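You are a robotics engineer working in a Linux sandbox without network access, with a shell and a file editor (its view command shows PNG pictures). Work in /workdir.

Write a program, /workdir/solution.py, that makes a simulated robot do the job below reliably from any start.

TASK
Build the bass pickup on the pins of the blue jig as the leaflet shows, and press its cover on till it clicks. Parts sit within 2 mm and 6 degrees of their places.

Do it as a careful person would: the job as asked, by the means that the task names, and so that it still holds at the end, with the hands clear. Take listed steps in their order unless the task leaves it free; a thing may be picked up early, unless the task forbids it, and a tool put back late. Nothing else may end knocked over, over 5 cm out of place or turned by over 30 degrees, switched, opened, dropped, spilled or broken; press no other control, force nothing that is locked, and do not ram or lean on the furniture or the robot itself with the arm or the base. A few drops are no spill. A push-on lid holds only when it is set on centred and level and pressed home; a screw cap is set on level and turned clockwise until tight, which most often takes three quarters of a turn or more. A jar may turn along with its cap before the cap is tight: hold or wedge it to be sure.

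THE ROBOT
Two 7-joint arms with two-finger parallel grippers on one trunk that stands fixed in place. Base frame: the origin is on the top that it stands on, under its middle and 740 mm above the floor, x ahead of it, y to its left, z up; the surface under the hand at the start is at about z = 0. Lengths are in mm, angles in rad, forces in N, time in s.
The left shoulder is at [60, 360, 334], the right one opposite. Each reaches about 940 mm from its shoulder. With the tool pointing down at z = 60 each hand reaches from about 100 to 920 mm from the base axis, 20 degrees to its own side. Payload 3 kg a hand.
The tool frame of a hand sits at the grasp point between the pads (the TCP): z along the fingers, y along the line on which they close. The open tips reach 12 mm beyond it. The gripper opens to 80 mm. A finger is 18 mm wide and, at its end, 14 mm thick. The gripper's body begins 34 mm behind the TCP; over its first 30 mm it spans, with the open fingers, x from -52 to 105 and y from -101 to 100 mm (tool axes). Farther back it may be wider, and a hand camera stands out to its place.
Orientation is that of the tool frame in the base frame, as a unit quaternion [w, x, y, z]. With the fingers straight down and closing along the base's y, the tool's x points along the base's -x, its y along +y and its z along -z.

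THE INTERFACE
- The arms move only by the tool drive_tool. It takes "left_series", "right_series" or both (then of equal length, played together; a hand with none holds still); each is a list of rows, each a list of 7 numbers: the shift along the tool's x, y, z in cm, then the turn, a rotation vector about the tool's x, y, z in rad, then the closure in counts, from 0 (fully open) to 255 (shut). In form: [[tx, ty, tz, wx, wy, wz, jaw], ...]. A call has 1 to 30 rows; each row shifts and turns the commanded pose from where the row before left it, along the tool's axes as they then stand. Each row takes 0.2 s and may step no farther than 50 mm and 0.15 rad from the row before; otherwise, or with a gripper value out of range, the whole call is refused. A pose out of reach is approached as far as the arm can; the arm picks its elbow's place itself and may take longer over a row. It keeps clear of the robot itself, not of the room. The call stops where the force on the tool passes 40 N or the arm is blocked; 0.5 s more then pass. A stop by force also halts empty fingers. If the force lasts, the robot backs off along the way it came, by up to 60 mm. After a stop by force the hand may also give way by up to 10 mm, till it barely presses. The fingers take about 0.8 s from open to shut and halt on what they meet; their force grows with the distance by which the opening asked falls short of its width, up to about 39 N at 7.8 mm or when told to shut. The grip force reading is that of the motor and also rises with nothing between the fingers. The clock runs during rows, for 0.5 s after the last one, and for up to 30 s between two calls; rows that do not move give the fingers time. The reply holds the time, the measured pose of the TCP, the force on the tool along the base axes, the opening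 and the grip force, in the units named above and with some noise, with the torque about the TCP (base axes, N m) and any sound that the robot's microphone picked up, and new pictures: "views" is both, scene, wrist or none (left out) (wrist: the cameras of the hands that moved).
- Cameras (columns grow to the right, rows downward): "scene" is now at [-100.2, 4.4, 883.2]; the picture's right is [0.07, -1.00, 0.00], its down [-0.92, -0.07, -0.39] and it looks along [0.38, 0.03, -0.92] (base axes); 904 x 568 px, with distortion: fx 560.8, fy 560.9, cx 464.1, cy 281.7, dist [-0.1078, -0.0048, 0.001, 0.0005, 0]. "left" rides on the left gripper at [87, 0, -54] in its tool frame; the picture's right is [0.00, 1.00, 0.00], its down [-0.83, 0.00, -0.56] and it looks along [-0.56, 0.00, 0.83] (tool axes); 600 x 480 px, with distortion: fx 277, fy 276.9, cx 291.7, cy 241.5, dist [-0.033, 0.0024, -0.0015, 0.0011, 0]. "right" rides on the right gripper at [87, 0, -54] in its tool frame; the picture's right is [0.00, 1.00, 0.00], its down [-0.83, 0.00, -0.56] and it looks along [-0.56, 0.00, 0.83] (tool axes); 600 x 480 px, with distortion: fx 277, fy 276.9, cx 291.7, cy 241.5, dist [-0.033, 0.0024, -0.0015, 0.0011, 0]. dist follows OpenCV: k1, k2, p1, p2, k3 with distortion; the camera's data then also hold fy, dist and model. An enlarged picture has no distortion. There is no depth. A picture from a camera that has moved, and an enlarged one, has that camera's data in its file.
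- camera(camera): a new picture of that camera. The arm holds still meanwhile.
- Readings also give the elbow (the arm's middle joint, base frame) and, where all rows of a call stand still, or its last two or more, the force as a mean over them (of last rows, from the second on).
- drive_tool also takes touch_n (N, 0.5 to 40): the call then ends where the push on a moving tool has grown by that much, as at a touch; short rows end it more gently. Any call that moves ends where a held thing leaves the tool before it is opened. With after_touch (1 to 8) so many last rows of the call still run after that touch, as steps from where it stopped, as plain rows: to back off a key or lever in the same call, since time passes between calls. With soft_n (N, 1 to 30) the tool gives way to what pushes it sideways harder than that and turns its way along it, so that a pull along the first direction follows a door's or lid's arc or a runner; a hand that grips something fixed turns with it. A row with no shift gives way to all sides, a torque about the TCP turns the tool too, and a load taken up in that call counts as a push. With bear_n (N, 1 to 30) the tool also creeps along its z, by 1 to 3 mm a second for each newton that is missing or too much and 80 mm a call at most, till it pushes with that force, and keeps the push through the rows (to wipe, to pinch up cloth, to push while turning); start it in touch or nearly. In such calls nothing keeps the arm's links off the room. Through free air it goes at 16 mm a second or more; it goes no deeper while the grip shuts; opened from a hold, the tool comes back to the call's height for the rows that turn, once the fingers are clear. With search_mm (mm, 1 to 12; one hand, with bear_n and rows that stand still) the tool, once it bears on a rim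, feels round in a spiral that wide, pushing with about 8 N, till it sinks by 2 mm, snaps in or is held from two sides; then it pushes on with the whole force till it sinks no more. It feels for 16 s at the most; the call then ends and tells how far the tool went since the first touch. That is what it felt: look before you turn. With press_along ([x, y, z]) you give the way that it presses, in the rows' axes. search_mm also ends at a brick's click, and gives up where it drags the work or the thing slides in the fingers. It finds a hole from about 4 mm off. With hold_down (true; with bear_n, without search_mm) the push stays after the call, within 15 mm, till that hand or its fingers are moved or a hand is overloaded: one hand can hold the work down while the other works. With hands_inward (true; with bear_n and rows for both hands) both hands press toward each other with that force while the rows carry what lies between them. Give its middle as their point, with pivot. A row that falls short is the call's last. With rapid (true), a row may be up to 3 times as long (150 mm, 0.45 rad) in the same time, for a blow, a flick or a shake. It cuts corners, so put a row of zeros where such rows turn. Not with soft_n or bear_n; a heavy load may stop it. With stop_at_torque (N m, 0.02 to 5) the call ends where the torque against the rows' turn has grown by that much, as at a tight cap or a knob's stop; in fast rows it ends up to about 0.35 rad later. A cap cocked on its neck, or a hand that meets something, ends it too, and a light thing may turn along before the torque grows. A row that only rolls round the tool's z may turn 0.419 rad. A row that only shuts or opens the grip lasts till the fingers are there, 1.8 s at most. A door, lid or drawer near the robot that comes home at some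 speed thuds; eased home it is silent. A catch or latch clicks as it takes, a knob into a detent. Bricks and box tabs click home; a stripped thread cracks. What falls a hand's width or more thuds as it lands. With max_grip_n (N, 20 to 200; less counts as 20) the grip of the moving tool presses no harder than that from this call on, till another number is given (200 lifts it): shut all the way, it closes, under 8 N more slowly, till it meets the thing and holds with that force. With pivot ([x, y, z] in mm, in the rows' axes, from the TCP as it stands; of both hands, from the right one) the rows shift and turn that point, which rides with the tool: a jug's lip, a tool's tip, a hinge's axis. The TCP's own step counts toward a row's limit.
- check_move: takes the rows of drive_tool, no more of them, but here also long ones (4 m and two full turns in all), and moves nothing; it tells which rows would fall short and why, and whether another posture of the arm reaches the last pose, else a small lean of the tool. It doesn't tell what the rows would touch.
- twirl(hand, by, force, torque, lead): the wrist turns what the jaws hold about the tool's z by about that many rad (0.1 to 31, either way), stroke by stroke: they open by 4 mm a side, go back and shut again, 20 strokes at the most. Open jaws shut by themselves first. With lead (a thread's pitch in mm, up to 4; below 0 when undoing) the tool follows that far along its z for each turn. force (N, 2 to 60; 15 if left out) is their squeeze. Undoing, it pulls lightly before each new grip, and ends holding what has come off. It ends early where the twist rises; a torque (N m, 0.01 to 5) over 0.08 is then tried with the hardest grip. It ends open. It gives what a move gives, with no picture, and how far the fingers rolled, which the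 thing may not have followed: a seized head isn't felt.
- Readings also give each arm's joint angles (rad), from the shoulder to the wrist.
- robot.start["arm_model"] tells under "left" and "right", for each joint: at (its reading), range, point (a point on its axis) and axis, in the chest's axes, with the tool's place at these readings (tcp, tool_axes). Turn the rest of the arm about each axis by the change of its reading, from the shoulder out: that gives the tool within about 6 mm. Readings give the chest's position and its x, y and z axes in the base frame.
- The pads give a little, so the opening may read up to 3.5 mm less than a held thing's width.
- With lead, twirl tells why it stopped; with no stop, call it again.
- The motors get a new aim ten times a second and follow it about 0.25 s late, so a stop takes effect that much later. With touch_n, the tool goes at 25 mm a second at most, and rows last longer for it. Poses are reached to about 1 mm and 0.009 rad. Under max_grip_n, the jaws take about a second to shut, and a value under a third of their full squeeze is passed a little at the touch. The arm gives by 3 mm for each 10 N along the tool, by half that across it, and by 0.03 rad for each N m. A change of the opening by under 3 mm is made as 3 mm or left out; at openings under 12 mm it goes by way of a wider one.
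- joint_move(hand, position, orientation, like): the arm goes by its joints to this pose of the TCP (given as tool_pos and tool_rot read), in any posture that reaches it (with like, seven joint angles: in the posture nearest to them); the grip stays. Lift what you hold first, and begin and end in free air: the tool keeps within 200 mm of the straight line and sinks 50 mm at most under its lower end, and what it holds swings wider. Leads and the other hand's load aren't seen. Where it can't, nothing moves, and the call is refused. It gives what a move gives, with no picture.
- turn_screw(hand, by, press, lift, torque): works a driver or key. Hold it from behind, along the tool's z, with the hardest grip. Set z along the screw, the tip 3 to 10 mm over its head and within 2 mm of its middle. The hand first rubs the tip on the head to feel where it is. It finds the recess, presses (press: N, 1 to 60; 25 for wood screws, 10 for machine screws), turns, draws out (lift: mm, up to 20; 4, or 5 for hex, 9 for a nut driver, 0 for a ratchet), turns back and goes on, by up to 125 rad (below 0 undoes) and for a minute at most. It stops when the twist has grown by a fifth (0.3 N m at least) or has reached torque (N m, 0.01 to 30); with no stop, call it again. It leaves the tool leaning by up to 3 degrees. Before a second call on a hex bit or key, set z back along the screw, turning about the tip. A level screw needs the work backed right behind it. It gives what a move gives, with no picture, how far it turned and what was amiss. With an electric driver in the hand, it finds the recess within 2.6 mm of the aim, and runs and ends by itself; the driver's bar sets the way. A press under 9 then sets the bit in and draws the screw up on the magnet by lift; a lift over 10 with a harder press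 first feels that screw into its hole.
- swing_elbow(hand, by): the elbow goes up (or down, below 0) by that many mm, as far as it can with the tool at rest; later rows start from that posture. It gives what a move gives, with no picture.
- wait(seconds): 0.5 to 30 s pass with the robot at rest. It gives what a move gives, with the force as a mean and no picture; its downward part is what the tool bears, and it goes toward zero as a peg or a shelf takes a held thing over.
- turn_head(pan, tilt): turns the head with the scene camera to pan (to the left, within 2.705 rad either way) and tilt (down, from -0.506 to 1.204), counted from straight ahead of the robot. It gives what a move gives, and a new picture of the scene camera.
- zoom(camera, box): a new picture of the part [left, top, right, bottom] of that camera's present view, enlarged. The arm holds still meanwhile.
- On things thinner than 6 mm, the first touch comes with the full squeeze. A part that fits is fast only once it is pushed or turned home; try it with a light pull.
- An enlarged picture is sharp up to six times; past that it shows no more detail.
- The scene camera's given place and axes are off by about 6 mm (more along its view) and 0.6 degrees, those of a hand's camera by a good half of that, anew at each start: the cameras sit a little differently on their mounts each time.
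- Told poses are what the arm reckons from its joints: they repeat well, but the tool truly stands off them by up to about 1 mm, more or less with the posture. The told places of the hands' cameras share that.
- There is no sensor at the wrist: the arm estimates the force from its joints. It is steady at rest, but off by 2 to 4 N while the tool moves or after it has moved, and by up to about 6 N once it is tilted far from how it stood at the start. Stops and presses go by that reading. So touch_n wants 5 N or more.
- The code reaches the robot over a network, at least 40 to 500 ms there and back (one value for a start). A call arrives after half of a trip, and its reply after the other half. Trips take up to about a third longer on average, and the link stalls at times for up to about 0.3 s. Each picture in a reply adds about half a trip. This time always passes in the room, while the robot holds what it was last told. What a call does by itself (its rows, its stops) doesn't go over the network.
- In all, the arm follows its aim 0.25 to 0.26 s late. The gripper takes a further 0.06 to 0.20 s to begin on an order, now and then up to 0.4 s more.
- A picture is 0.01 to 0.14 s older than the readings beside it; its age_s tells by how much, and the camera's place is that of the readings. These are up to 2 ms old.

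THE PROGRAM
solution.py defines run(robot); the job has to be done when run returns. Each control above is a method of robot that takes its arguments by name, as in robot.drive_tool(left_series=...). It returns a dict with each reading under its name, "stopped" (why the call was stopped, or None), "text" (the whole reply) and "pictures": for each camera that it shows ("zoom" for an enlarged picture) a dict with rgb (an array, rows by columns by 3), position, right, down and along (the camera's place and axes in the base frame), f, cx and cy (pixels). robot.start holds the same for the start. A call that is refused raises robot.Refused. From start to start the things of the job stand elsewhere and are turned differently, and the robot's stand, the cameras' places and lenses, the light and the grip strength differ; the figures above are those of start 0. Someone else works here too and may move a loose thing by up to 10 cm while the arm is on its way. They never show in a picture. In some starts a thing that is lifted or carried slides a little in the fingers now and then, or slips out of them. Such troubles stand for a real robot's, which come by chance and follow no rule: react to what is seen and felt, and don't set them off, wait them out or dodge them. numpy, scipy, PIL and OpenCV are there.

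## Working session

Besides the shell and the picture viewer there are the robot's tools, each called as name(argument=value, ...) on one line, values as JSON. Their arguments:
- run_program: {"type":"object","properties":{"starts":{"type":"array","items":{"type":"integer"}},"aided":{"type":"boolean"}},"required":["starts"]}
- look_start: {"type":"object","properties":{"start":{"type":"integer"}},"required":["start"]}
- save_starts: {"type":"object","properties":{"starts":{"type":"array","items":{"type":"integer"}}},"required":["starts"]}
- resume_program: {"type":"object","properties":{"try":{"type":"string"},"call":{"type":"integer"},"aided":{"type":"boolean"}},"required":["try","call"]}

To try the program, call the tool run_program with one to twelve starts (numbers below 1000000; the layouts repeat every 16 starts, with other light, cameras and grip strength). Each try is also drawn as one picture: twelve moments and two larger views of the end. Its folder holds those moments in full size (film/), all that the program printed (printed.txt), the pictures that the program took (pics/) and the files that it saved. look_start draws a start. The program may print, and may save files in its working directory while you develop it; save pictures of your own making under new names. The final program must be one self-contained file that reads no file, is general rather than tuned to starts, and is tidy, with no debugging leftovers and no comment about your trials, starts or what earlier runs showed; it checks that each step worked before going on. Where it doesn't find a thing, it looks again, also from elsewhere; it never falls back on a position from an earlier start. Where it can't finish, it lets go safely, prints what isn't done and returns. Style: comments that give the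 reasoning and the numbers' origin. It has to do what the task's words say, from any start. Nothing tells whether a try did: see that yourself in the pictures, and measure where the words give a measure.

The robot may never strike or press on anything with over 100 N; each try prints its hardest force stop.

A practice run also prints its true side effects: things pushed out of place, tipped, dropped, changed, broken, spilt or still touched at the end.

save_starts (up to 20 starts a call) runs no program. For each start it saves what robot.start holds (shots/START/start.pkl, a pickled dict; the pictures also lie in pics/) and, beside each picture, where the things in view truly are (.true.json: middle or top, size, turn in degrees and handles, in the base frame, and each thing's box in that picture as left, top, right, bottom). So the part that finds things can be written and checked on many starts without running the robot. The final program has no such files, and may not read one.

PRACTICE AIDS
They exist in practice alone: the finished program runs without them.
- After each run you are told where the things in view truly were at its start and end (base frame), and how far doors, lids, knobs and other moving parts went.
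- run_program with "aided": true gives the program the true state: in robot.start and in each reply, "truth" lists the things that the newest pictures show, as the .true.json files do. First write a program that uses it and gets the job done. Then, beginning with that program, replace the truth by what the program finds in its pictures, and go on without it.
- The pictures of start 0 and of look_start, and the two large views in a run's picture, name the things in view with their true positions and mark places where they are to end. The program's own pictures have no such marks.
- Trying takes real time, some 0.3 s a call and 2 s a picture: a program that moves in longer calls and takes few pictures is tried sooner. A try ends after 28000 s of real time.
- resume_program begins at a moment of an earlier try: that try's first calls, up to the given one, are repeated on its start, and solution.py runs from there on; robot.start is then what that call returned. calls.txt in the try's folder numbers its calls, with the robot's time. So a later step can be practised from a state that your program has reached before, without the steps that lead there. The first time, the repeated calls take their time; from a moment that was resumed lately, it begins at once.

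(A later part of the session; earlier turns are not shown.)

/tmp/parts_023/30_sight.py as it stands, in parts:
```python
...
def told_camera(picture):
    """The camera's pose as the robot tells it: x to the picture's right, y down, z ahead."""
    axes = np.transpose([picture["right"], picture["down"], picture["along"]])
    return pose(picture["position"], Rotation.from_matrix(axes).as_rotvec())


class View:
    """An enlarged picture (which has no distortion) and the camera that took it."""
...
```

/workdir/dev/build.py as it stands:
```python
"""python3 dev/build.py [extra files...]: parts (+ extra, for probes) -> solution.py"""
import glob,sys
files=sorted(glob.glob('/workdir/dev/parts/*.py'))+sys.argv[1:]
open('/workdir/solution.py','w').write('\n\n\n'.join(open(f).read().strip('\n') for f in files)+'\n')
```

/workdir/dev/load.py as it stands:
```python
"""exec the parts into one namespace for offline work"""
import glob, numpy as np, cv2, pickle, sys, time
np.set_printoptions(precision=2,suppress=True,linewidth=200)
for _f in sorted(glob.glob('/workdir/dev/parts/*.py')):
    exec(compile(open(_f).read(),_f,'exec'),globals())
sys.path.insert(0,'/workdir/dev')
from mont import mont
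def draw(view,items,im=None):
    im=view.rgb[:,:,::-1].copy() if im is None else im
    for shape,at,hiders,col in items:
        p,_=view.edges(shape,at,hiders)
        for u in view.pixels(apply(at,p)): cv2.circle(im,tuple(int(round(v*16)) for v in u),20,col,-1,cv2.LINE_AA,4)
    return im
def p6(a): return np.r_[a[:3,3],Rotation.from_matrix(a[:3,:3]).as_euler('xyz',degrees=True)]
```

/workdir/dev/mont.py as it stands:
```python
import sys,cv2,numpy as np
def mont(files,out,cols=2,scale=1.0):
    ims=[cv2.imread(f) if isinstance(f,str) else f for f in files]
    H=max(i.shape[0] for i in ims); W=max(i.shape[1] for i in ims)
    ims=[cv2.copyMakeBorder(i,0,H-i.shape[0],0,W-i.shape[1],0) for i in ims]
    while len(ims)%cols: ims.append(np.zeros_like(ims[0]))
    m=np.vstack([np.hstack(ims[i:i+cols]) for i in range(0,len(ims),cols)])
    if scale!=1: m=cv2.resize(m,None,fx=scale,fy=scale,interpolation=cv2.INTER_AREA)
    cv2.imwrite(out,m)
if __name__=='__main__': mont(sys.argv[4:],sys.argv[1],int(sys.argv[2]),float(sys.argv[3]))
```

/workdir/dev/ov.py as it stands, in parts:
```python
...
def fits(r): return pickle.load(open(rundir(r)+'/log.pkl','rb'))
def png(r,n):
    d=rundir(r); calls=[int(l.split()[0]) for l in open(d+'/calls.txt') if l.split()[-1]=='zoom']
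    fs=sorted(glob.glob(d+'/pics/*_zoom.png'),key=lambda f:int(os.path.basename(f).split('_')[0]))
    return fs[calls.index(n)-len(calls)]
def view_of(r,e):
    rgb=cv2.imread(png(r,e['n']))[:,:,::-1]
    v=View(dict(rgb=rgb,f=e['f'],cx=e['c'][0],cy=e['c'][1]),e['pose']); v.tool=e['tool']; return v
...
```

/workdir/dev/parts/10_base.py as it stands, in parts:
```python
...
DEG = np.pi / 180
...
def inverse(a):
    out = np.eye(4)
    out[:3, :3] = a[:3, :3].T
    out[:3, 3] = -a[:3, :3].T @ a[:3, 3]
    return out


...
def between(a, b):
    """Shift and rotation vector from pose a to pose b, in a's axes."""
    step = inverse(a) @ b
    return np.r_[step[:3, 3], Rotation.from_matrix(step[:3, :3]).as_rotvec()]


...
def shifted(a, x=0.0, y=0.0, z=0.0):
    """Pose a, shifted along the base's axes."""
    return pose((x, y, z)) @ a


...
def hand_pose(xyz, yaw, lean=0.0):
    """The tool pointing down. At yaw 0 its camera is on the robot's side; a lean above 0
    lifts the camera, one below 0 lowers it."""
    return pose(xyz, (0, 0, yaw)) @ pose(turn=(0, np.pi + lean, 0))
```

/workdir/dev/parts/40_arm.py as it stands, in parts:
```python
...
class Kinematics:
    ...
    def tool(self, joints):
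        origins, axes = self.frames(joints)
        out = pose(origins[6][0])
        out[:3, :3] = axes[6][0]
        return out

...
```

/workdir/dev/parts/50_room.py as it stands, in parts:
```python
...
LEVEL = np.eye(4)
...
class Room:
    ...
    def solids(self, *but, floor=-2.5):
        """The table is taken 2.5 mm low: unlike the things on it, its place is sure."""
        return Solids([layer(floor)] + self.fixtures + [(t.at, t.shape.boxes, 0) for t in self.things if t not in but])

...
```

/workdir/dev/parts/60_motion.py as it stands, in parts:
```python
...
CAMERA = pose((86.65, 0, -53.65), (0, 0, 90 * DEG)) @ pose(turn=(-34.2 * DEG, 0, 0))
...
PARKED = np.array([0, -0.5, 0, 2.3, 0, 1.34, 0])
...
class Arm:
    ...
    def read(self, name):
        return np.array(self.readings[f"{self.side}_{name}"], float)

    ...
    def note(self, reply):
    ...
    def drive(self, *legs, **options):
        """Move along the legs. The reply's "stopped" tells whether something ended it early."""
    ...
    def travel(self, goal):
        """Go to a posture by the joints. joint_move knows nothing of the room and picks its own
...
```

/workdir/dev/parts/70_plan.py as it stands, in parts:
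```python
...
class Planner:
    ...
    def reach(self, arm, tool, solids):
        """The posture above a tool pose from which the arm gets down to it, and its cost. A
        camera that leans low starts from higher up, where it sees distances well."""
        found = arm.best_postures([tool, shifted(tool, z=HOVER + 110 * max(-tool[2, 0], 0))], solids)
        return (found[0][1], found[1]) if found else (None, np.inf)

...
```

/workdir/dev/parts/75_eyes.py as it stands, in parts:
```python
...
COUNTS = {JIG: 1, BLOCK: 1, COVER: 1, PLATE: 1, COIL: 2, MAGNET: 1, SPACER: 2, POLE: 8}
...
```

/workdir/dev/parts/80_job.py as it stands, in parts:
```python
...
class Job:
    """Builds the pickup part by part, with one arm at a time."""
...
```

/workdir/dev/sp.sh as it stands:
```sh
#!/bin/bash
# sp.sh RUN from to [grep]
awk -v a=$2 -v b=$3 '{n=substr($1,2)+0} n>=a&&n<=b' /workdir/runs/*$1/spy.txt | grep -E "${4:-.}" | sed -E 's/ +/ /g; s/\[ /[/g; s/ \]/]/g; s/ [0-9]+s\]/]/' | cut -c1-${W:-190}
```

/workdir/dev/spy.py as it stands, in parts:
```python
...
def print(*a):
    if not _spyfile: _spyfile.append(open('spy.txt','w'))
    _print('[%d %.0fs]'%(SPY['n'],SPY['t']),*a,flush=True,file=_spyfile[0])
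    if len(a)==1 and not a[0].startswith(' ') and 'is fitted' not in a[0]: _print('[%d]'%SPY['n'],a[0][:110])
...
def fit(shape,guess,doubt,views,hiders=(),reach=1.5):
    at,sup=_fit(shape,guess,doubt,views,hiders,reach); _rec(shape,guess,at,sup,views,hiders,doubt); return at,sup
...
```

View /workdir/pics/m.png

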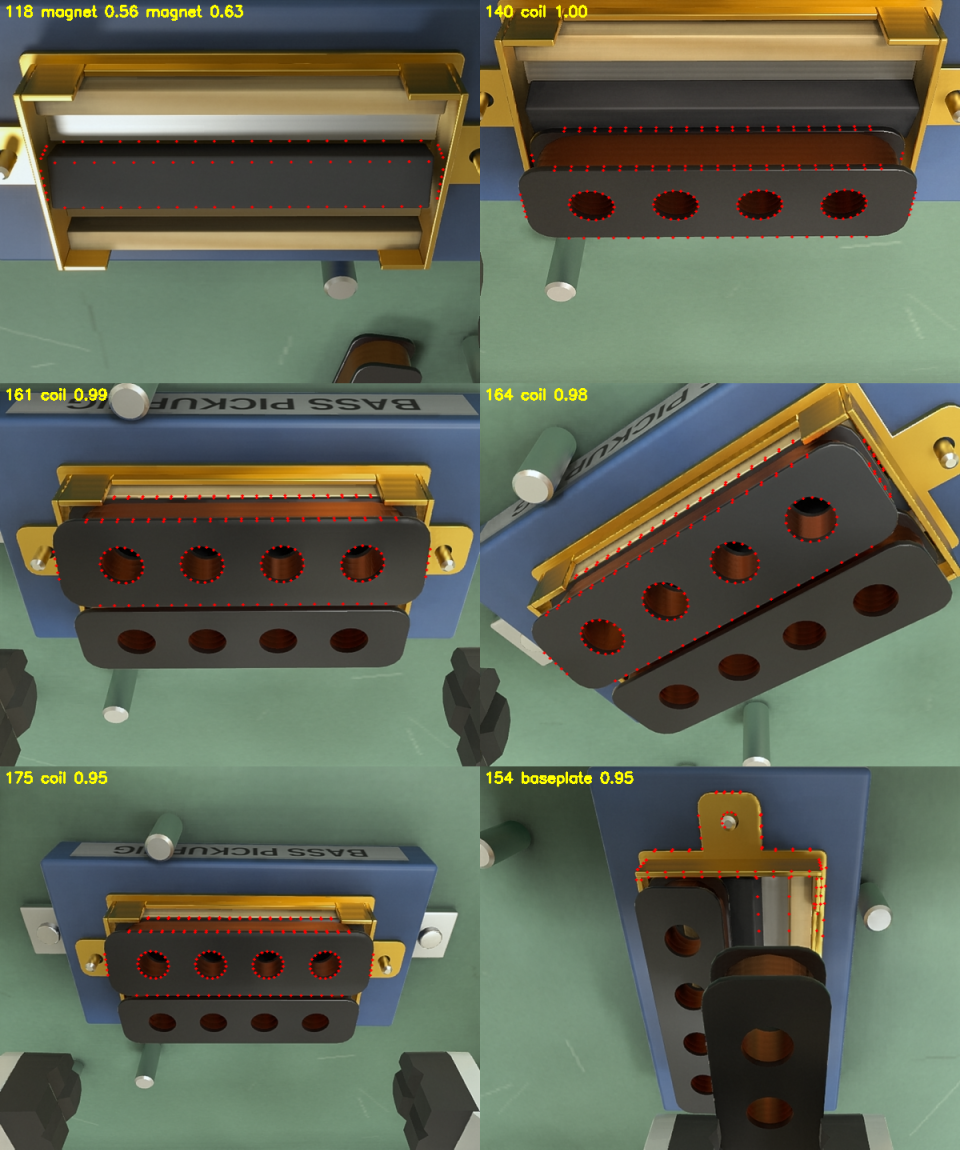

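```bash
cd /workdir && for d in runs/02[2-8]_start*; do [ -f $d/spy.txt ] && grep -E "check_seat (magnet|spacer)" $d/spy.txt | sed -E 's/ +/ /g; s/\[ /[/g; s/ [0-9]+s\]/]/; s/fit check_seat//; s/ at .*//' | awk -v d=${d#runs/} '{print d, $0}' | grep magnet; done; W=200 dev/sp.sh 028_start36 100 130 "check|drive|SEAT|fitting|took" | cut -c1-200 | tail -12
```

```text
023_start0 [119]  magnet pic 119 sup 1.00 d [0.14 0.22 -0.07 0.29 0.06 0.03]
023_start1 [118]  magnet pic 118 sup 1.00 d [-0.51 -0.13 -0.16 0.56 -0.12 0.01]
023_start10 [118]  magnet pic 118 sup 1.00 d [0.06 -0.05 -0.07 1.76 0.16 -0.03]
023_start11 [119]  magnet pic 119 sup 1.00 d [0.42 0.08 -0.22 -0.26 -0.39 -0.01]
023_start12 [135]  magnet pic 135 sup 0.98 d [-0.01 0.09 0.07 -0.17 -0.32 0.01]
023_start15 [118]  magnet pic 118 sup 0.99 d [-0.3 0.1 0.04 -0.22 -0.13 0. ]
023_start4 [120]  magnet pic 120 sup 0.98 d [-0.25 -0.25 -0.14 -1.48 -0.18 0.02]
023_start6 [158]  magnet pic 158 sup 1.00 d [0.42 -0.07 0.15 -1.44 0.15 0.05]
023_start7 [130]  magnet pic 130 sup 0.99 d [0.38 0.3 -0.16 1.54 -0.23 0.04]
023_start8 [146]  magnet pic 146 sup 0.98 d [-0.36 -0.16 0.08 -1.59 -0.08 0.01]
023_start9 [120]  magnet pic 120 sup 1.00 d [-0.58 0.05 0.1 0.04 -0.27 0.06]
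024_start3 [105]  magnet pic 105 sup 1.00 d [-0.36 0.01 -0.16 0.03 -0.05 0.02]
024_start32 [133]  magnet pic 133 sup 0.97 d [-0.47 0.07 -0.05 -1.19 -0.38 -0.03]
024_start34 [109]  magnet pic 109 sup 0.99 d [-0.62 -0.05 -0.1 -1.26 -0.41 -0.08]
024_start38 [148]  magnet pic 148 sup 1.00 d [0.08 -0.13 0.13 0.68 0.02 -0.07]
024_start5 [117]  magnet pic 117 sup 0.98 d [-0.45 0.03 0.01 -1.28 0.01 0.03]
028_start36 [120]  magnet pic 120 sup 0.99 d [-0.2 -0.08 -0.07 -1.27 -0.26 -0.01]
028_start39 [171]  magnet pic 171 sup 1.00 d [-0.46 -0.31 -0.3 0.08 0.13 0.04]
028_start45 [118]  magnet pic 118 sup 0.99 d [-0.03 -0.29 0.13 -1.34 -0.01 0.01]
028_start46 [103]  magnet pic 103 sup 0.98 d [0.09 0.34 -0. 0.02 -0.03 0.08]
028_start48 [118]  magnet pic 118 sup 0.56 d [0.31 -0.23 0.57 0.18 0.05 0.03]
028_start48 [118]  magnet pic 118 sup 0.63 d [-0.03 -2.45 5.53 1.14 -0.21 -0.08]
028_start54 [171]  magnet pic 171 sup 1.00 d [0.1 -0.26 0.41 0.72 -0.22 0.15]
[108] drive {'touch_n': 8} off [0.19 -0.01 0.13 0.26 0.02 0.14] F [0.3 1.3 2.2] T [-0.16 0.16 0.06] z 17.3
[109] took magnet w 12.2 hold [-0.1 0.09 16.57 179.74 -0.02 -0.14]
[112] fit check_hold magnet pic 112 sup 0.95 d [0.59 0.06 0.04 0.2 -0.21 -0.06] at [340.11 -107.79 68.97 0.33 -0.24 90.47]
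[113] fit check_base baseplate pic 113 sup 0.88 d [0.18 0.07 0.22 -0. 0.08 0.06] at [340.23 -108.34 20.61 -0. 0.08 90.3]
[114] drive {'touch_n': 12} off [-0.05 0.18 -0.51 -0.05 -0.22 -0.18] F [0. 0.7 0.6] T [-0.02 0.09 0.02] z 43.8
[119] fit check_base baseplate pic 119 sup 0.97 d [-0.21 -0.14 -0.13 -0.07 0.1 -0.09] at [340.37 -108.55 20.48 -0.07 0.1 90.22]
[120] fit check_seat magnet pic 120 sup 0.99 d [-0.2 -0.08 -0.07 -1.27 -0.26 -0.01] at [340.45 -108.74 22.31 -1.34 -0.16 90.21]
[120] SEAT magnet True [-0.2 -0.08 -0.07 -1.27 -0.26 -0.01]
[126] drive {'touch_n': 8} off [-0.34 -0.31 0.6 -0.15 0.21 -0.22] F [0. 0.5 0.9] T [-0.11 0.08 0.02] z 17.3
[127] took coil w 23.0 hold [0.41 0.27 17.5 179.85 0.1 -179.78]
```

```bash
cd /workdir && W=200 dev/sp.sh 028_start36 50 141 "check|SEAT|fitting|took|PLAN coil" | cut -c1-180 | grep -vE "magnet"; python3 dev/ov.py 028_start36 pics/m.png 2 0.8 120 139 140 160 186 193
```

```text
[51] took spacer w 5.5 hold [-0.14 -0.37 15.42 -179.94 0.1 179.92]
[55] fit check_hold spacer pic 55 sup 0.97 d [-2.83 0.23 -0.02 -1.71 -0.03 -0.07] at [361.19 -105.76 68.87 -1.53 0.05 -90.01]
[56] fit check_base baseplate pic 56 sup 0.89 d [-0.37 -0.01 0.34 0.02 0.12 0.16] at [340.42 -108.59 20.56 0.02 0.12 90.43]
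[62] fit check_base baseplate pic 62 sup 0.95 d [0.02 0.12 -0.11 -0.03 0.14 -0.26] at [340.3 -108.57 20.46 -0.03 0.14 90.16]
[63] fit check_seat spacer pic 63 sup 1.00 d [-0.23 -0.27 -0.02 -0.62 0.09 0.] at [361.52 -108.73 22.35 -0.64 0.23 90.17]
[63] SEAT spacer True [-0.23 -0.27 -0.02 -0.62 0.09 0.]
[71] took spacer w 5.5 hold [-0.22 -0.16 14.79 -179.98 0.14 0.14]
[75] fit check_hold spacer pic 75 sup 0.99 d [0.34 -0.14 0.33 0.75 -0.17 0.08] at [319.1 -108.42 69.64 0.67 -0.14 89.92]
[76] fit check_base baseplate pic 76 sup 0.94 d [0.28 0.06 0.07 -0.07 0.07 0.1] at [340.24 -108.29 20.53 -0.07 0.07 90.26]
[82] fit check_base baseplate pic 82 sup 0.96 d [-0.24 -0.06 -0.14 0.03 0.13 -0.02] at [340.3 -108.52 20.39 0.03 0.13 90.24]
[83] fit check_seat spacer pic 83 sup 0.88 d [-0.41 0.28 0.28 -0.45 -0.15 -0.03] at [319.08 -109.02 22.58 -0.42 -0.03 90.22]
[83] SEAT spacer True [-0.41 0.28 0.28 -0.45 -0.15 -0.03]
[113] fit check_base baseplate pic 113 sup 0.88 d [0.18 0.07 0.22 -0. 0.08 0.06] at [340.23 -108.34 20.61 -0. 0.08 90.3]
[119] fit check_base baseplate pic 119 sup 0.97 d [-0.21 -0.14 -0.13 -0.07 0.1 -0.09] at [340.37 -108.55 20.48 -0.07 0.1 90.22]
[120] PLAN coil [424. -77.] seat left lean 0 yaw 4 open 31.7 cost 0.2 to [353. -108.] q [0.88 0.52 -0. 2.13 0. 0.49 0.95] 0.4s
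[123] PLAN coil [426. -77.] seat left lean 0 yaw 4 open 31.7 cost 0.2 to [353. -108.] q [0.88 0.53 -0. 2.13 0. 0.49 0.94] 0.4s
[127] took coil w 23.0 hold [0.41 0.27 17.5 179.85 0.1 -179.78]
[131] fit check_hold coil pic 131 sup 0.99 d [0.86 -0.44 -0.23 -0.25 -0.08 0.29] at [351.96 -109.34 72.07 -0.3 -0.16 -89.2]
[132] fit check_base baseplate pic 132 sup 0.92 d [0.48 0.12 0.09 0.11 0.05 0.11] at [340.25 -108.07 20.57 0.11 0.05 90.32]
[135] fit check_hold coil pic 135 sup 1.00 d [0.15 -0.02 -0.15 -0.01 0.49 0.1] at [352.74 -108.08 70.42 -0.29 0.37 -89.6]
[136] fit check_base baseplate pic 136 sup 0.93 d [-0.24 -0.32 0.31 0.08 0.04 -0.04] at [340.57 -108.31 20.87 0.08 0.04 90.28]
[139] fit check_hold coil pic 139 sup 0.98 d [-0.08 0.05 0.04 0.05 0.08 -0.04] at [353.09 -107.67 70.26 0.08 -0.09 -89.59]
[140] fit check_base baseplate pic 140 sup 0.91 d [-0.09 0.11 -0.69 0.05 0.18 0.1] at [340.47 -108.4 20.19 0.05 0.18 90.38]
```

View /workdir/pics/m.png

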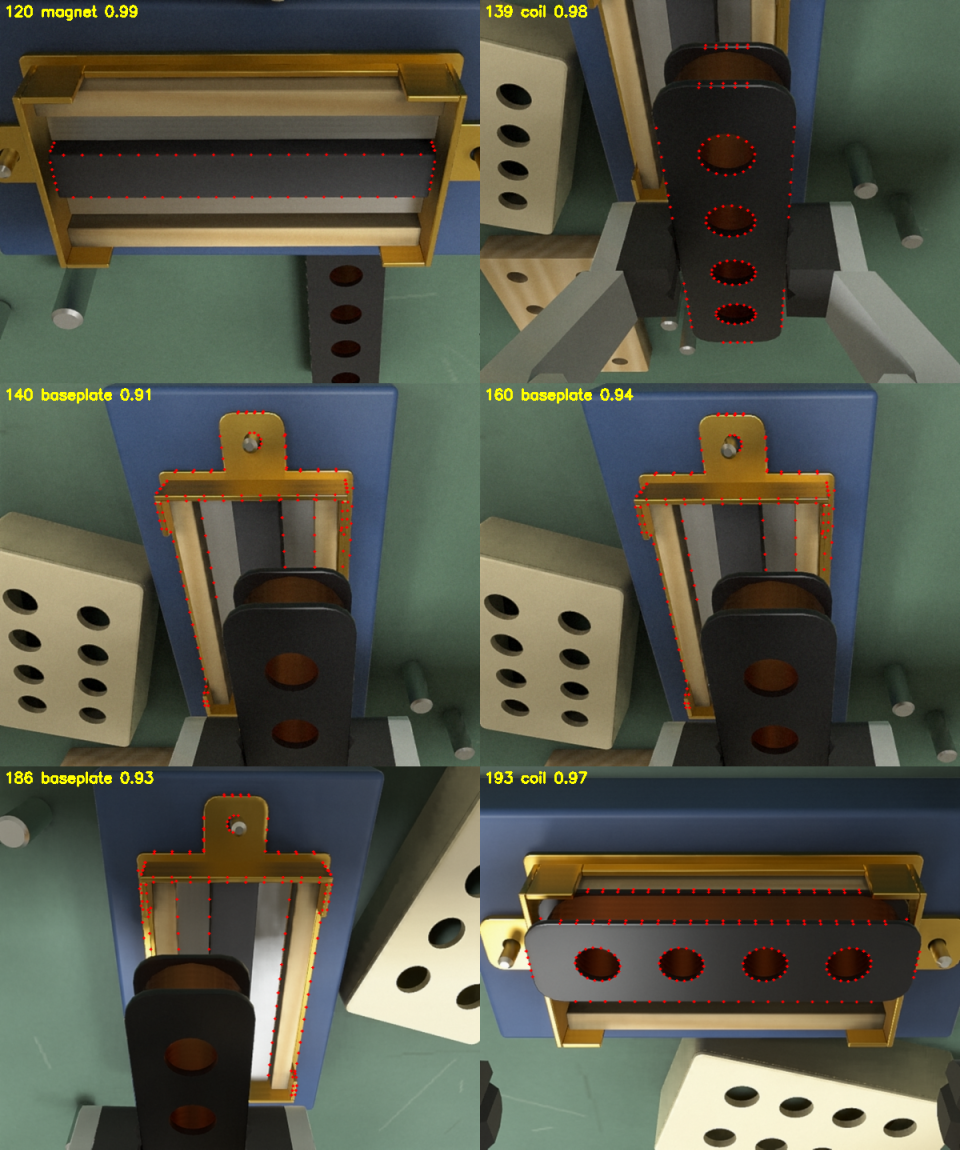

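```bash
cd /workdir && W=170 dev/sp.sh 028_start48 0 112 "calibrate|check_base|check_seat|check_hold|PLAN.*seat|find_jig" | cut -c1-170; W=170 dev/sp.sh 028_start36 0 20 "calibrate"; python3 dev/ov.py 028_start48 pics/m.png 2 1.0 110 111; cat dev/parts/30_sight.py
```

```text
[4] fit calibrate fingers pic 3 sup 0.82 d [-8.61 0.16 20.31 0.18 -0.17 0.02] at [3.38 -3.34 0.46 0.18 -0.17 0.02]
[8] fit calibrate fingers pic 7 sup 0.88 d [-17.92 0.78 22.49 -0.03 0.01 0.01] at [-0.43 2.28 2.64 -0.03 0.01 0.01]
[16] fit find_jig jig pic 16 sup 0.77 d [-0.38 0.14 1.16 0.13 -0.1 0.38] at [340.06 -7.35 0.21 0.1 -0.08 90.04]
[17] fit find_jig jig pic 17 sup 0.76 d [0.16 0.2 0.14 -0.11 -0.07 0.12] at [339.86 -7.19 0.35 -0.01 -0.15 90.15]
[24] PLAN baseplate [264. 73.] seat right lean -0 yaw 60 open 60.4 cost 1.2 to [340. -7.] q [1.14 0.3 -0. 2.58 0. 0.27 0.1] 0.1s
[28] PLAN baseplate [264. 73.] seat right lean -0 yaw 60 open 60.4 cost 0.6 to [340. -7.] q [1.14 0.3 -0. 2.58 0. 0.26 0.1] 0.1s
[35] fit check_hold baseplate pic 35 sup 0.98 d [-0.26 0.09 0.06 0.05 0.3 -0.17] at [339.52 -8.01 64.36 -0.1 0.15 89.7]
[36] fit check_base jig pic 36 sup 0.93 d [0.25 0.12 0.2 0.04 -0.26 -0.13] at [339.74 -6.94 0.55 0.04 -0.26 90.03]
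[42] fit check_base jig pic 42 sup 0.74 d [-0.1 0.47 -0.19 -0.1 -0.2 -0.26] at [339.27 -7.04 0.35 -0.1 -0.2 89.77]
[43] fit check_seat baseplate pic 43 sup 0.96 d [0.53 -0.73 0.3 0.13 0.18 0.47] at [339.97 -6.58 19.95 0.03 -0.02 90.24]
[43] PLAN spacer [317. -162.] seat left lean -0 yaw -101 open 14.8 cost 0.8 to [361. -6.] q [1.11 0.55 -0. 2.09 0. 0.5 -0.66] 0.5s
[49] PLAN spacer [318. -161.] seat left lean 0 yaw -102 open 14.8 cost 0.2 to [361. -6.] q [1.12 0.55 -0. 2.09 0. 0.5 -0.66] 0.4s
[56] fit check_hold spacer pic 56 sup 1.00 d [-0.82 -0.77 -0.02 0.25 -0.02 -0.42] at [361.81 -6.94 68.48 0.08 -0.08 89.79]
[57] fit check_base baseplate pic 57 sup 0.94 d [-0.2 0.39 0.23 0.21 -0.15 -0.09] at [339.58 -6.78 20.18 0.21 -0.15 90.15]
[63] fit check_base baseplate pic 63 sup 0.95 d [-0.43 -0.02 -0.48 -0.09 -0.01 0.24] at [340.6 -6.21 19.71 -0.09 -0.01 90.38]
[64] fit check_seat spacer pic 64 sup 0.96 d [0.14 -0.14 0.02 -0.2 -0.06 0.02] at [361.68 -5.93 21.66 -0.3 -0.07 90.4]
[64] PLAN spacer [438. -167.] seat left lean 0 yaw -89 open 14.8 cost 0.6 to [320. -6.] q [0.95 0.7 -0. 1.81 0. 0.64 -0.6] 0.4s
[67] PLAN spacer [438. -167.] seat left lean 0 yaw -89 open 14.8 cost 0.2 to [320. -6.] q [0.95 0.7 -0. 1.81 0. 0.64 -0.6] 0.5s
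[74] fit check_hold spacer pic 74 sup 0.99 d [-0.74 -0.29 0.23 -0.2 -0.03 -0.37] at [320.64 -7.27 68.45 -0.19 0.01 90.11]
[75] fit check_base baseplate pic 75 sup 0.91 d [-0.28 0.26 -0.01 0.08 -0.04 -0.2] at [340.34 -6.49 19.7 0.08 -0.04 90.18]
[81] fit check_base baseplate pic 81 sup 0.97 d [-0.19 0.3 0.22 0.2 0.21 -0.05] at [340.04 -6.68 19.91 0.2 0.21 90.13]
[82] fit check_seat spacer pic 82 sup 0.95 d [-0.38 -0.27 0.1 -0.29 -0.15 -0.05] at [319.37 -7.11 21.99 -0.09 0.06 90.08]
[99] PLAN magnet [439. -182.] seat right lean 0 yaw 93 open 21.2 cost 0.7 to [340. -7.] q [0.44 0.26 -0. 2.65 0. 0.23 -1.19] 0.5s
[103] PLAN magnet [440. -182.] seat right lean 0 yaw 93 open 21.2 cost 0.1 to [340. -7.] q [0.44 0.26 -0.01 2.65 0. 0.24 -1.18] 0.4s
[110] fit check_hold magnet pic 110 sup 0.86 d [-0.33 -0.3 -0.04 -0.47 0.22 0.17] at [339.3 -6.12 68.65 -0.37 0.22 90.21]
[111] fit check_base baseplate pic 111 sup 0.96 d [0.15 -0.49 0.15 0.04 -0.15 -0.73] at [338.53 -6.52 20.07 0.04 -0.15 90.39]
[4] fit calibrate fingers pic 3 sup 0.87 d [-21.6 -7.3 20.59 0.14 -0.26 0.2] at [-3.61 -2.8 0.74 0.14 -0.26 0.2]
[8] fit calibrate fingers pic 7 sup 0.77 d [-11.41 -5.5 16.75 -0.16 -0.19 -0.23] at [1.58 -4.5 -3.1 -0.16 -0.19 -0.23]
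# ---------------------------------------------------------------- measuring in pictures
def told_camera(picture):
    """The camera's pose as the robot tells it: x to the picture's right, y down, z ahead."""
    axes = np.transpose([picture["right"], picture["down"], picture["along"]])
    return pose(picture["position"], Rotation.from_matrix(axes).as_rotvec())


class View:
    """An enlarged picture (which has no distortion) and the camera that took it."""

    def __init__(self, picture, camera):
        self.pose, self.eye = camera, camera[:3, 3]
        self.f, self.centre = picture["f"], np.array([picture["cx"], picture["cy"]])
        self.rgb, self.maps = picture["rgb"], {}
        # The root evens out the grain, so that dark and bright edges count alike.
        self.image = cv2.GaussianBlur(12 * np.sqrt(self.rgb.astype(np.float32) + 8), (0, 0), 0.8)

    def edge_maps(self, shrink):
        """How clear an edge each pixel of the shrunk picture is on, for each of eight directions."""
        if shrink not in self.maps:
            small = cv2.resize(self.image, None, fx=shrink, fy=shrink, interpolation=cv2.INTER_AREA)
            dx, dy = (cv2.Sobel(small, -1, *order) / 8 for order in ((1, 0), (0, 1)))
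            across = np.array([np.linalg.norm(dx * np.cos(a) + dy * np.sin(a), axis=2)
                               for a in (np.arange(8) * np.pi / 8).astype(np.float32)])
            across = np.maximum(across - np.roll(across, 4, 0), 0)
            self.maps[shrink] = np.array([cv2.GaussianBlur(m / (m + 5), (0, 0), 0.8) for m in across])
        return self.maps[shrink]

    def pixels(self, points):
        local = (points - self.eye) @ self.pose[:3, :3]
        return (local[..., :2] / np.maximum(local[..., 2:], 1) * self.f + self.centre).astype(np.float32)

    def shows(self, points):
        uv = self.pixels(points)
        return ((uv > 4) & (uv < np.array(self.rgb.shape[1::-1]) - 5)).all(-1)

    def scale(self, point):
        """Pixels to the mm there."""
        return self.f / max((point - self.eye) @ self.pose[:3, 2], 20)

    def sample(self, image, points):
        return cv2.remap(image, self.pixels(points), None, cv2.INTER_LINEAR, borderMode=cv2.BORDER_REPLICATE)

    def edges(self, shape, at, hiders):
        """The points of a shape's outline that this picture shows, and their directions, in the
        shape's axes. hiders are the (pose, boxes) of whatever else may be in the way."""
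        points, along = shape.outline(apply(inverse(at), self.eye))
        world = apply(at, points)
        seen = self.shows(world)
        for place, boxes in hiders:
            seen &= ~hidden(apply(inverse(place), world), apply(inverse(place), self.eye), boxes, 0.2)
        return points[seen], along[seen]


def sweep(shape, guess, view, hiders, radius, turn):
    """The best of all poses on a 1 mm grid within radius (in plan) and turn of a guess, by how
    much edge of the right direction lies under the shape's outline."""
    shrink = min(1.0, 2 ** (np.round(2 * np.log2(2.5 / view.scale(guess[:3, 3]))) / 2))
    maps = view.edge_maps(shrink)
    steps = np.arange(-np.ceil(radius), radius + 0.5)
    grid = np.array([(x, y, 0) for x in steps for y in steps if np.hypot(x, y) <= radius + 0.5])
    count = int(turn * shape.size.max() / 2)
    best = (-1, guess)
    for yaw in np.linspace(-turn, turn, 2 * count + 1) if count else [0]:
        at = shifted(guess, *-guess[:3, 3])
        at = shifted(flat(0, 0, yaw) @ at, *guess[:3, 3])
        points, along = view.edges(shape, at, hiders)
        if len(points) < 8:
            continue
        run = view.pixels(apply(at, points + along)) - view.pixels(apply(at, points))
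        kind = np.round(np.arctan2(run[:, 0], -run[:, 1]) * 8 / np.pi).astype(int) % 8
        uv = ((view.pixels(apply(at, points) + grid[:, None]) + 0.5) * shrink).astype(int)
        uv = np.clip(uv, 0, np.array(maps.shape[:0:-1]) - 1)
        # Where the outline leaves a direction open, the guess stands.
        score = maps[kind, uv[..., 1], uv[..., 0]] @ shares(along) - 0.02 * np.linalg.norm(grid, axis=1) / radius
        if score.max() > best[0]:
            best = (score.max(), shifted(at, *grid[score.argmax()]))
    return best[1]


def shares(along):
    """Weights that add up to 1 and keep a bar's long edges from outvoting its ends."""
    weight = 1 / np.sqrt(((along @ along.T) ** 2).sum(1))
    return weight / weight.sum()


def fit(shape, guess, doubt, views, hiders=(), reach=1.5):
    """Pull a shape's outline onto the nearest edges in the views, from up to reach mm away.

    doubt says how far the guess may be off: mm along and degrees about the shape's axes.
    Returns the pose and its support, the share of the outline that lies on an edge."""
    trust = 1 / (np.array(doubt) * (1, 1, 1, DEG, DEG, DEG)) ** 2
    at, support = guess, 0.0
    for span in np.r_[reach, np.geomspace(reach, 0.25, 6), 0.25]:
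        normal, pull = np.diag(trust), -trust * between(guess, at)
        hits, directions = [], []
        for view in views:
            points, along = view.edges(shape, at, hiders)
            if not len(points):
                continue
            pixel = 1 / view.scale(apply(at, points.mean(0)))
            width = span + 0.5 * pixel
            across = unit(np.cross(along, points - apply(inverse(at), view.eye)))
            offset, weight = nearest_edge(view, at, points, along, across, width, pixel)
            hits.append(weight * (abs(offset) < 0.2 + pixel))
            directions.append(along)
            # 0.15 mm a point allows for shading, which shifts whole edges alike.
            weight = weight / (1 + (2 * offset / width) ** 2) / np.hypot(0.15, 0.4 * pixel) ** 2
            slope = np.c_[across, np.cross(points, across)]
            normal = normal + slope.T @ (slope * weight[:, None])
            pull = pull + slope.T @ (weight * offset)
        if sum(map(len, hits)) < 8:
            return guess, 0.0
        at = moved(at, np.linalg.solve(normal, pull))
        support = np.concatenate(hits) @ shares(np.vstack(directions))
    return at, support


def best_fit(shape, guesses, *details):
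    return max((fit(shape, guess, *details) for guess in guesses), key=lambda result: result[1])


def nearest_edge(view, at, points, along, across, width, pixel):
    """For each point, how far across its edge the picture's best step in colour lies (mm), and
    how clear that step is (0 to 1). Strong steps and near ones are preferred."""
    count = int(5 * width / pixel) + 5
    offsets = np.arange(-count, count + 1) * pixel / 2
    line = points[:, None] + across[:, None] * offsets[:, None]
    colour = np.mean([view.sample(view.image, apply(at, line + k * along[:, None]))
                      for k in np.linspace(-0.5, 0.5, 4)], axis=0)
    step = np.linalg.norm(colour[:, 4:] - colour[:, :-4], axis=2) / 2
    before, here, after, offsets = step[:, :-2], step[:, 1:-1], step[:, 2:], offsets[3:-3]
    score = ((here >= before) & (here > after)) * here / (here + 8) * np.exp(-0.5 * (offsets / width) ** 2)
    best = np.arange(len(points)), score.argmax(1)
    a, b, c = before[best], here[best], after[best]
    offset = offsets[best[1]] + pixel / 4 * np.clip((a - c) / np.minimum(a - 2 * b + c, -1e-6), -1, 1)
    return offset, np.clip((b - 1.5) / 4, 0, 1) * (score[best] > 0.02)
```

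View /workdir/pics/m.png

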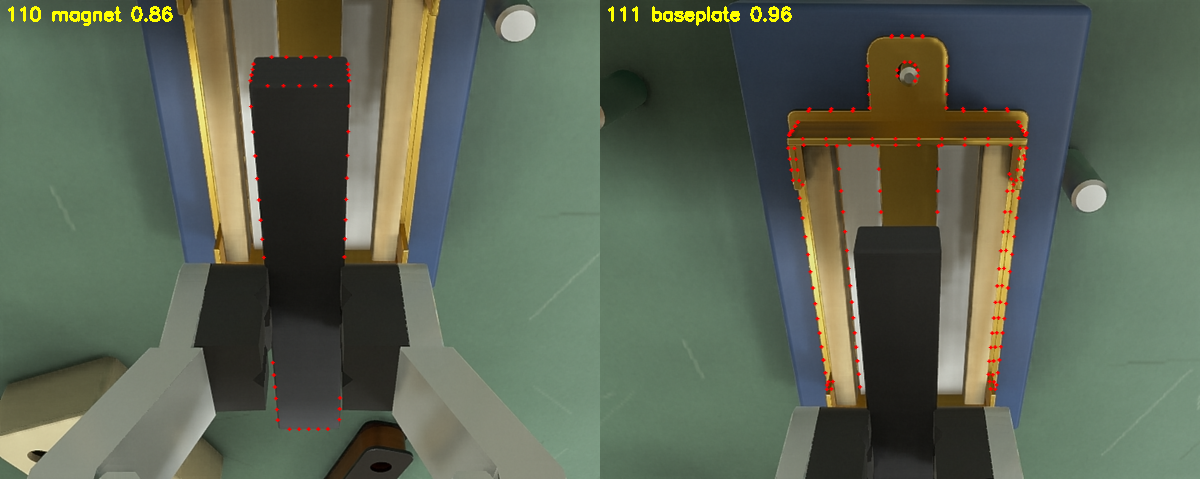

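```bash
cd /workdir && cat dev/ov.py; cat > dev/tilt.py <<'E'
import sys,pickle,glob
src=''.join(open(f).read()+'\n' for f in sorted(glob.glob('/workdir/dev/parts/*.py')))
exec(src)
from PIL import Image
np.set_printoptions(precision=2,suppress=True,linewidth=200)
SH={s.name:s for s in COUNTS}
def view(run,r):
    f=glob.glob('%s/pics/%03d_*.png'%(run,r['n']))[0]
    v=View(dict(f=r['f'],cx=r['c'][0],cy=r['c'][1],rgb=np.array(Image.open(f).convert('RGB'))),r['pose']); v.tool=r['tool']; return v
if __name__=='__main__':
  for name in sys.argv[1:]:
    run=glob.glob('/workdir/runs/'+name)[0]; L=pickle.load(open(run+'/log.pkl','rb')); out={}
    for r in L:
        if r['who'][-1] in('check_base','find_jig') and r['shape'] in('jig','baseplate') and r['n']<200:
            v=view(run,r); at,s=fit(SH[r['shape']],r['at'],(3,3,3,3,3,3),[v],r['hiders'],0.8)
            up=v.tool[:3,:3].T@np.cross((0,0,1),at[:3,2])/DEG
            mount=tuple(np.round((inverse(v.tool@CAMERA)@v.pose)[:3,3],1))
            out.setdefault(mount,[]).append('%d %s %.2f %s dz%.1f %s'%(r['n'],r['shape'][:3],s,'side' if abs(v.tool[:3,0]@at[:3,0])<.8 else 'end ',at[2,3]-r['at'][2,3],up[:2]))
    for k,v in out.items(): print(name,k,*v,sep='\n   ')
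E
ls runs/028_start48/pics | head -3; python3 dev/tilt.py 028_start48 028_start36
```

```text
"""python3 dev/ov.py RUN out.png cols scale picnumbers... : overlays of the logged fits"""
exec(open('/workdir/dev/load.py').read())
import os
SH={s.name:s for s in COUNTS}; SH['fingers']=OpenFingers()
def rundir(r): return glob.glob('/workdir/runs/*%s'%r)[-1]
def fits(r): return pickle.load(open(rundir(r)+'/log.pkl','rb'))
def png(r,n):
    d=rundir(r); calls=[int(l.split()[0]) for l in open(d+'/calls.txt') if l.split()[-1]=='zoom']
    fs=sorted(glob.glob(d+'/pics/*_zoom.png'),key=lambda f:int(os.path.basename(f).split('_')[0]))
    return fs[calls.index(n)-len(calls)]
def view_of(r,e):
    rgb=cv2.imread(png(r,e['n']))[:,:,::-1]
    v=View(dict(rgb=rgb,f=e['f'],cx=e['c'][0],cy=e['c'][1]),e['pose']); v.tool=e['tool']; return v
if __name__=='__main__':
    r,out,cols,scale=sys.argv[1:5]; L=fits(r); fs=[]
    for n in map(int,sys.argv[5:]):
        es=[e for e in L if e['n']==abs(n)]
        im=cv2.imread(png(r,abs(n)))
        if n>0:
            for e in {e['shape']+str(e['guess'][:2,3].round(-1)):e for e in es}.values(): im=draw(view_of(r,e),[(SH[e['shape']],e['at'],e['hiders'],(0,0,255))],im)
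        cv2.putText(im,'%d %s'%(abs(n),' '.join('%s %.2f'%(e['shape'],e['sup']) for e in es)),(5,20),0,.6,(0,255,255),2)
        f='/tmp/ov%d.png'%len(fs); cv2.imwrite(f,im); fs.append(f)
    os.system('python3 /workdir/dev/mont.py %s %s %s %s'%(out,cols,scale,' '.join(fs)))
000_left.json
000_left.png
000_right.jsonTraceback (most recent call last):
  File "/workdir/dev/tilt.py", line 15, in <module>
    v=view(run,r); at,s=fit(SH[r['shape']],r['at'],(3,3,3,3,3,3),[v],r['hiders'],0.8)
  File "/workdir/dev/tilt.py", line 8, in view
    f=glob.glob('%s/pics/%03d_*.png'%(run,r['n']))[0]
      ~~~~~~~~~~~~~~~~~~~~~~~~~~~~~~~~~~~~~~~~~~~~^^^
IndexError: list index out of range
```

```bash
cd /workdir && cat > dev/tilt.py <<'E'
__n=__name__; __name__='x'
exec(open('/workdir/dev/ov.py').read())
np.set_printoptions(precision=2,suppress=True,linewidth=200)
if __n=='__main__':
  for name in sys.argv[1:]:
    L=fits(name); out={}
    for r in L:
        if r['who'][-1] in('check_base','find_jig') and r['shape'] in('jig','baseplate') and r['n']<165:
            v=view_of(name,r); at,s=fit(SH[r['shape']],r['at'],(3,3,3,3,3,3),[v],r['hiders'],0.8)
            up=v.tool[:3,:3].T@np.cross((0,0,1),at[:3,2])/DEG
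            mount=tuple(np.round((inverse(v.tool@CAMERA)@v.pose)[:3,3],0))
            out.setdefault(mount,[]).append('%d %s %.2f %s dz%.1f %s'%(r['n'],r['shape'][:3],s,'side' if abs(v.tool[:3,0]@at[:3,0])<.8 else 'end ',at[2,3]-r['at'][2,3],up[:2]))
    for k,v in out.items(): print(name,np.array(k),*v,sep='\n   ')
E
python3 dev/tilt.py 028_start48 028_start36
```

```text
028_start48
   [3. 3. 1.]
   16 jig 0.79 side dz0.1 [-0.25  0.25]
   17 jig 0.80 side dz-0.0 [-0.29 -0.09]
   36 jig 0.94 end  dz0.7 [-0.12 -1.09]
   42 jig 0.80 side dz0.0 [0.6  0.19]
   111 bas 0.96 end  dz0.0 [-0.08 -0.32]
   117 bas 0.95 side dz-0.0 [-0.15 -0.26]
   154 bas 0.96 end  dz1.0 [ 1.02 -1.14]
   160 bas 0.92 side dz0.0 [ 0.13 -0.19]
   163 bas 0.93 side dz0.0 [ 0.   -0.52]
028_start48
   [-2.  1. -2.]
   57 bas 0.94 end  dz-0.1 [0.58 0.25]
   63 bas 0.95 side dz0.0 [0.02 0.11]
   75 bas 0.91 end  dz0.0 [0.17 0.04]
   81 bas 0.97 side dz0.0 [0.27 0.28]
   133 bas 0.91 end  dz-0.0 [0.35 0.11]
   139 bas 0.90 side dz-0.0 [0.2 0.2]
028_start36
   [ 5. -0.  3.]
   16 jig 0.76 side dz0.2 [-0.42 -0.01]
   17 jig 0.77 side dz-0.0 [0.01 0.07]
   36 jig 0.96 end  dz0.3 [ 0.15 -0.78]
   42 jig 0.79 side dz-0.1 [0.41 0.24]
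   56 bas 0.89 end  dz0.0 [-0.03 -0.2 ]
   62 bas 0.95 side dz-0.0 [ 0.19 -0.03]
   76 bas 0.94 end  dz-0.0 [-0.15 -0.06]
   82 bas 0.96 side dz-0.0 [0.17 0.04]
   113 bas 0.89 end  dz0.0 [ 0.02 -0.15]
   119 bas 0.97 side dz-0.0 [ 0.13 -0.09]
   132 bas 0.91 end  dz0.0 [ 0.23 -0.11]
   136 bas 0.93 end  dz0.0 [ 0.13 -0.08]
   140 bas 0.94 end  dz0.1 [-0.03 -0.49]
   144 bas 0.92 end  dz0.1 [ 0.11 -0.14]
   148 bas 0.95 end  dz0.1 [ 0.25 -0.22]
   152 bas 0.92 end  dz0.1 [ 0.14 -0.34]
   156 bas 0.93 end  dz-0.0 [ 0.29 -0.04]
   160 bas 0.93 end  dz0.1 [ 0.19 -0.24]
```

```bash
cd /workdir && cat > dev/stale.py <<'E'
__name__='x'
exec(open('/workdir/dev/ov.py').read())
import json
np.set_printoptions(precision=2,suppress=True,linewidth=200)
for name in sys.argv[1:]:
    L=fits(name); out=[]; seen=set()
    for r in L:
        if r['tool'] is None or r['n'] in seen or r['who'][-1]=='calibrate': continue
        seen.add(r['n'])
        j=json.load(open(png(name,r['n'])[:-3]+'json'))
        d=np.array(j['position'])-(r['tool']@CAMERA)[:3,3]
        out.append((np.linalg.norm(d),r['n'],r['who'][-1],d))
    a=np.array([o[0] for o in out]); print(name,len(a),'median %.2f'%np.median(a),[(o[1],o[2],o[3].tolist() and o[3].round(1).tolist()) for o in sorted(out,key=lambda o:-o[0])[:5]])
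E
python3 dev/stale.py 028_start48 028_start36 028_start46 028_start39; sed -n 107,113p runs/028_start48/calls.txt; cat $(ls runs/028_start48/pics/*zoom.json | head -1)
```

```text
028_start48 47 median 0.72 [(56, 'check_hold', [0.8, 1.4, -0.7]), (110, 'check_hold', [1.5, 0.6, 0.1]), (111, 'check_base', [1.5, 0.5, 0.0]), (57, 'check_base', [0.4, 1.0, -0.4]), (36, 'check_base', [0.2, 1.1, -0.2])]
028_start36 104 median 0.53 [(256, 'check_hold', [-0.9, 0.2, -0.7]), (298, 'check_base', [-0.5, 0.7, -0.5]), (299, 'check_seat', [-0.5, 0.7, -0.5]), (257, 'check_base', [-0.7, 0.2, -0.5]), (231, 'examine', [-0.6, 0.6, 0.1])]
028_start46 92 median 0.69 [(282, 'check_base', [-1.3, -0.3, -0.3]), (174, 'examine', [-0.7, 0.9, 0.5]), (42, 'check_base', [-1.0, 0.5, -0.2]), (292, 'examine', [-0.5, 0.6, -0.8]), (281, 'check_hold', [-1.1, -0.1, -0.3])]
028_start39 88 median 0.72 [(164, 'check_base', [-0.8, -0.8, -0.1]), (163, 'check_hold', [-0.7, -0.8, -0.1]), (277, 'check_base', [-1.0, -0.2, -0.3]), (17, 'find_jig', [-0.0, -0.9, 0.4]), (82, 'examine', [-0.3, -0.9, 0.1])]
107 154.7 s drive_tool
108 156.4 s drive_tool
109 158.1 s joint_move
110 158.3 s zoom
111 158.6 s zoom
112 162.8 s drive_tool
113 163.8 s drive_tool
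{"position": [374.7, -359.3, 490.9], "right": [0.0008, 1.0, 0.0006], "down": [0.8259, -0.001, 0.5638], "along": [0.5638, -0.0, -0.8259], "f": 1012.0, "cx": 877.3, "cy": -209.9, "age_s": 0.074}
```

```bash
cd /workdir && cat > dev/probe_settle.py <<'E'
def run(robot):
    np.set_printoptions(precision=2,suppress=True,linewidth=200)
    job=Job(robot); job.room.fixtures=[(LEVEL,np.array([[(450,-900,0),(900,900,270)]]),0)]
    arm=job.arms[0]
    for a in job.arms:
        a.drive((shifted(a.aim,z=max(0,350-a.aim[2,3])),40)); a.travel(PARKED)
    def show(tag,goal):
        t=arm.read('tool_pos')
        r=robot.zoom(camera='right',box=[200,200,300,280]); p=r['pictures']['zoom']; c=told_camera(p)@inverse(CAMERA)
        print(tag,'tool-goal',t-goal[:3,3],'pic-goal',c[:3,3]-goal[:3,3],'rot',between(goal,c)[3:]/DEG,'right_tool_pos' in r)
    for x,y,yaw in((340,-7,90),(300,-150,0),(340,-7,-90),(400,-200,90),(340,-7,90)):
        goal=hand_pose((x,y,100),yaw*DEG)
        q,_=job.planner.reach(arm,shifted(goal,z=-40),job.room.solids())
        if q is None: continue
        arm.travel(q); show('jm  ',goal); show('jm2 ',goal)
        arm.note(robot.wait(seconds=1)); show('wait',goal)
        arm.drive((shifted(goal,z=-25),8)); show('down',shifted(goal,z=-25))
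        arm.note(robot.wait(seconds=1)); show('wait',shifted(goal,z=-25))
E
python3 dev/build.py dev/probe_settle.py
```

```text
(no output)
```

run_program(starts=[48], aided=true)

```text
start 48: the program ran to its end; ended at 51 s after 44 calls; force stops 0; side effects: none; picture: runs/029_start48/film.png
truly, at the start (base frame, mm): brass baseplate middle [264.0, 72.0, 7.0], turned 60.0 degrees; ceramic bar magnet middle [493.0, -178.0, 4.0], turned -86.0 degrees; maple spacer middle [318.0, -162.0, 4.0], turned -101.0 degrees; wound coil middle [197.0, -49.0, 7.0], turned 169.0 degrees; maple spacer middle [438.0, -168.0, 4.0], turned -89.0 degrees; wound coil middle [317.0, 223.0, 7.0], turned -108.0 degrees; steel pole piece middle [236.0, -90.0, 12.0], turned 108.0 degrees; steel pole piece middle [416.0, -55.0, 12.0], turned 31.0 degrees; steel pole piece middle [78.0, -246.0, 12.0], turned -119.0 degrees; steel pole piece middle [432.0, -101.0, 12.0], turned -77.0 degrees; steel pole piece middle [103.0, -172.0, 12.0], turned 13.0 degrees; steel pole piece middle [354.0, -158.0, 12.0], turned -111.0 degrees; steel pole piece middle [294.0, -34.0, 12.0], turned 142.0 degrees; steel pole piece middle [427.0, -274.0, 12.0], turned -46.0 degrees; cream pickup cover middle [430.0, 185.0, 12.0], turned -66.0 degrees; bass pickup leaflet middle [623.0, -24.0, 133.0], turned -88.0 degrees
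truly, at the end (base frame, mm): brass baseplate middle [264.0, 72.0, 7.0], turned 60.0 degrees; ceramic bar magnet middle [493.0, -178.0, 4.0], turned -86.0 degrees; maple spacer middle [309.0, -202.0, 4.0], turned -101.0 degrees; wound coil middle [197.0, -49.0, 7.0], turned 169.0 degrees; maple spacer middle [438.0, -168.0, 4.0], turned -89.0 degrees; wound coil middle [317.0, 223.0, 7.0], turned -108.0 degrees; steel pole piece middle [236.0, -90.0, 12.0], turned 108.0 degrees; steel pole piece middle [416.0, -55.0, 12.0], turned 31.0 degrees; steel pole piece middle [78.0, -246.0, 12.0], turned -119.0 degrees; steel pole piece middle [432.0, -101.0, 12.0], turned -77.0 degrees; steel pole piece middle [103.0, -172.0, 12.0], turned 13.0 degrees; steel pole piece middle [354.0, -158.0, 12.0], turned -111.0 degrees; steel pole piece middle [294.0, -34.0, 12.0], turned 142.0 degrees; steel pole piece middle [427.0, -274.0, 12.0], turned -46.0 degrees; cream pickup cover middle [430.0, 185.0, 12.0], turned -66.0 degrees; pole block middle [249.0, -167.0, 7.0], turned -92.0 degrees
jm   tool-goal [ 0.3 -0.5 -0.1] pic-goal [0.1  0.29 0.06] rot [-0.16  0.06  0.23] False
jm2  tool-goal [ 0.3 -0.5 -0.1] pic-goal [0.02 0.38 0.03] rot [-0.13  0.08  0.22] False
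wait tool-goal [ 0.1 -0.3 -0.1] pic-goal [-0.01  0.46  0.01] rot [-0.13  0.09  0.2 ] False
down tool-goal [ 0.1  0.  -0.3] pic-goal [ 0.09  0.76 -0.  ] rot [-0.13  0.1   0.2 ] False
wait tool-goal [ 0.  -0.1 -0.3] pic-goal [-0.02  0.66  0.11] rot [-0.13  0.1   0.2 ] False
jm   tool-goal [ 0.5 -0.1 -0.1] pic-goal [0.18 0.8  0.24] rot [-0.23  0.07  0.08] False
jm2  tool-goal [ 0.5 -0.1 -0.1] pic-goal [0.18 0.85 0.23] rot [-0.22  0.08  0.04] False
wait tool-goal [ 0.7  0.  -0.2] pic-goal [0.28 0.88 0.34] rot [-0.23  0.07  0.02] False
down tool-goal [ 0.3  0.4 -0.3] pic-goal [-0.03  1.08 -0.07] rot [-0.24  0.08  0.03] False
wait tool-goal [ 0.2  0.2 -0.3] pic-goal [-0.03  0.97 -0.07] rot [-0.24  0.08  0.03] False
jm   tool-goal [ 0.4 -0.1  0. ] pic-goal [-0.03  0.77 -0.24] rot [-0.17  0.12  0.06] False
jm2  tool-goal [ 0.4 -0.1  0. ] pic-goal [-0.05  0.87 -0.24] rot [-0.17  0.13  0.07] False
wait tool-goal [ 0.1  0.1 -0.2] pic-goal [-0.06  0.87 -0.24] rot [-0.17  0.13  0.08] False
down tool-goal [-0.2 -0.7  0.1] pic-goal [-0.32  0.25  0.09] rot [-0.17  0.11  0.05] False
wait tool-goal [-0.2 -0.5  0.3] pic-goal [-0.35  0.26  0.17] rot [-0.17  0.12  0.07] False
jm   tool-goal [-0.2 -0.2  0.5] pic-goal [-0.43  0.66  0.66] rot [ 0.1  -0.01  0.11] False
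jm2  tool-goal [-0.2 -0.2  0.5] pic-goal [-0.39  0.65  0.66] rot [ 0.09 -0.    0.08] False
wait tool-goal [-0.3 -0.2  0.4] pic-goal [-0.4   0.65  0.64] rot [0.09 0.   0.07] False
down tool-goal [ 0.   0.3 -0.3] pic-goal [-0.14  0.95 -0.16] rot [0.06 0.   0.07] False
wait tool-goal [-0.1  0.2 -0.3] pic-goal [-0.13  0.95 -0.16] rot [0.07 0.   0.07] False
```

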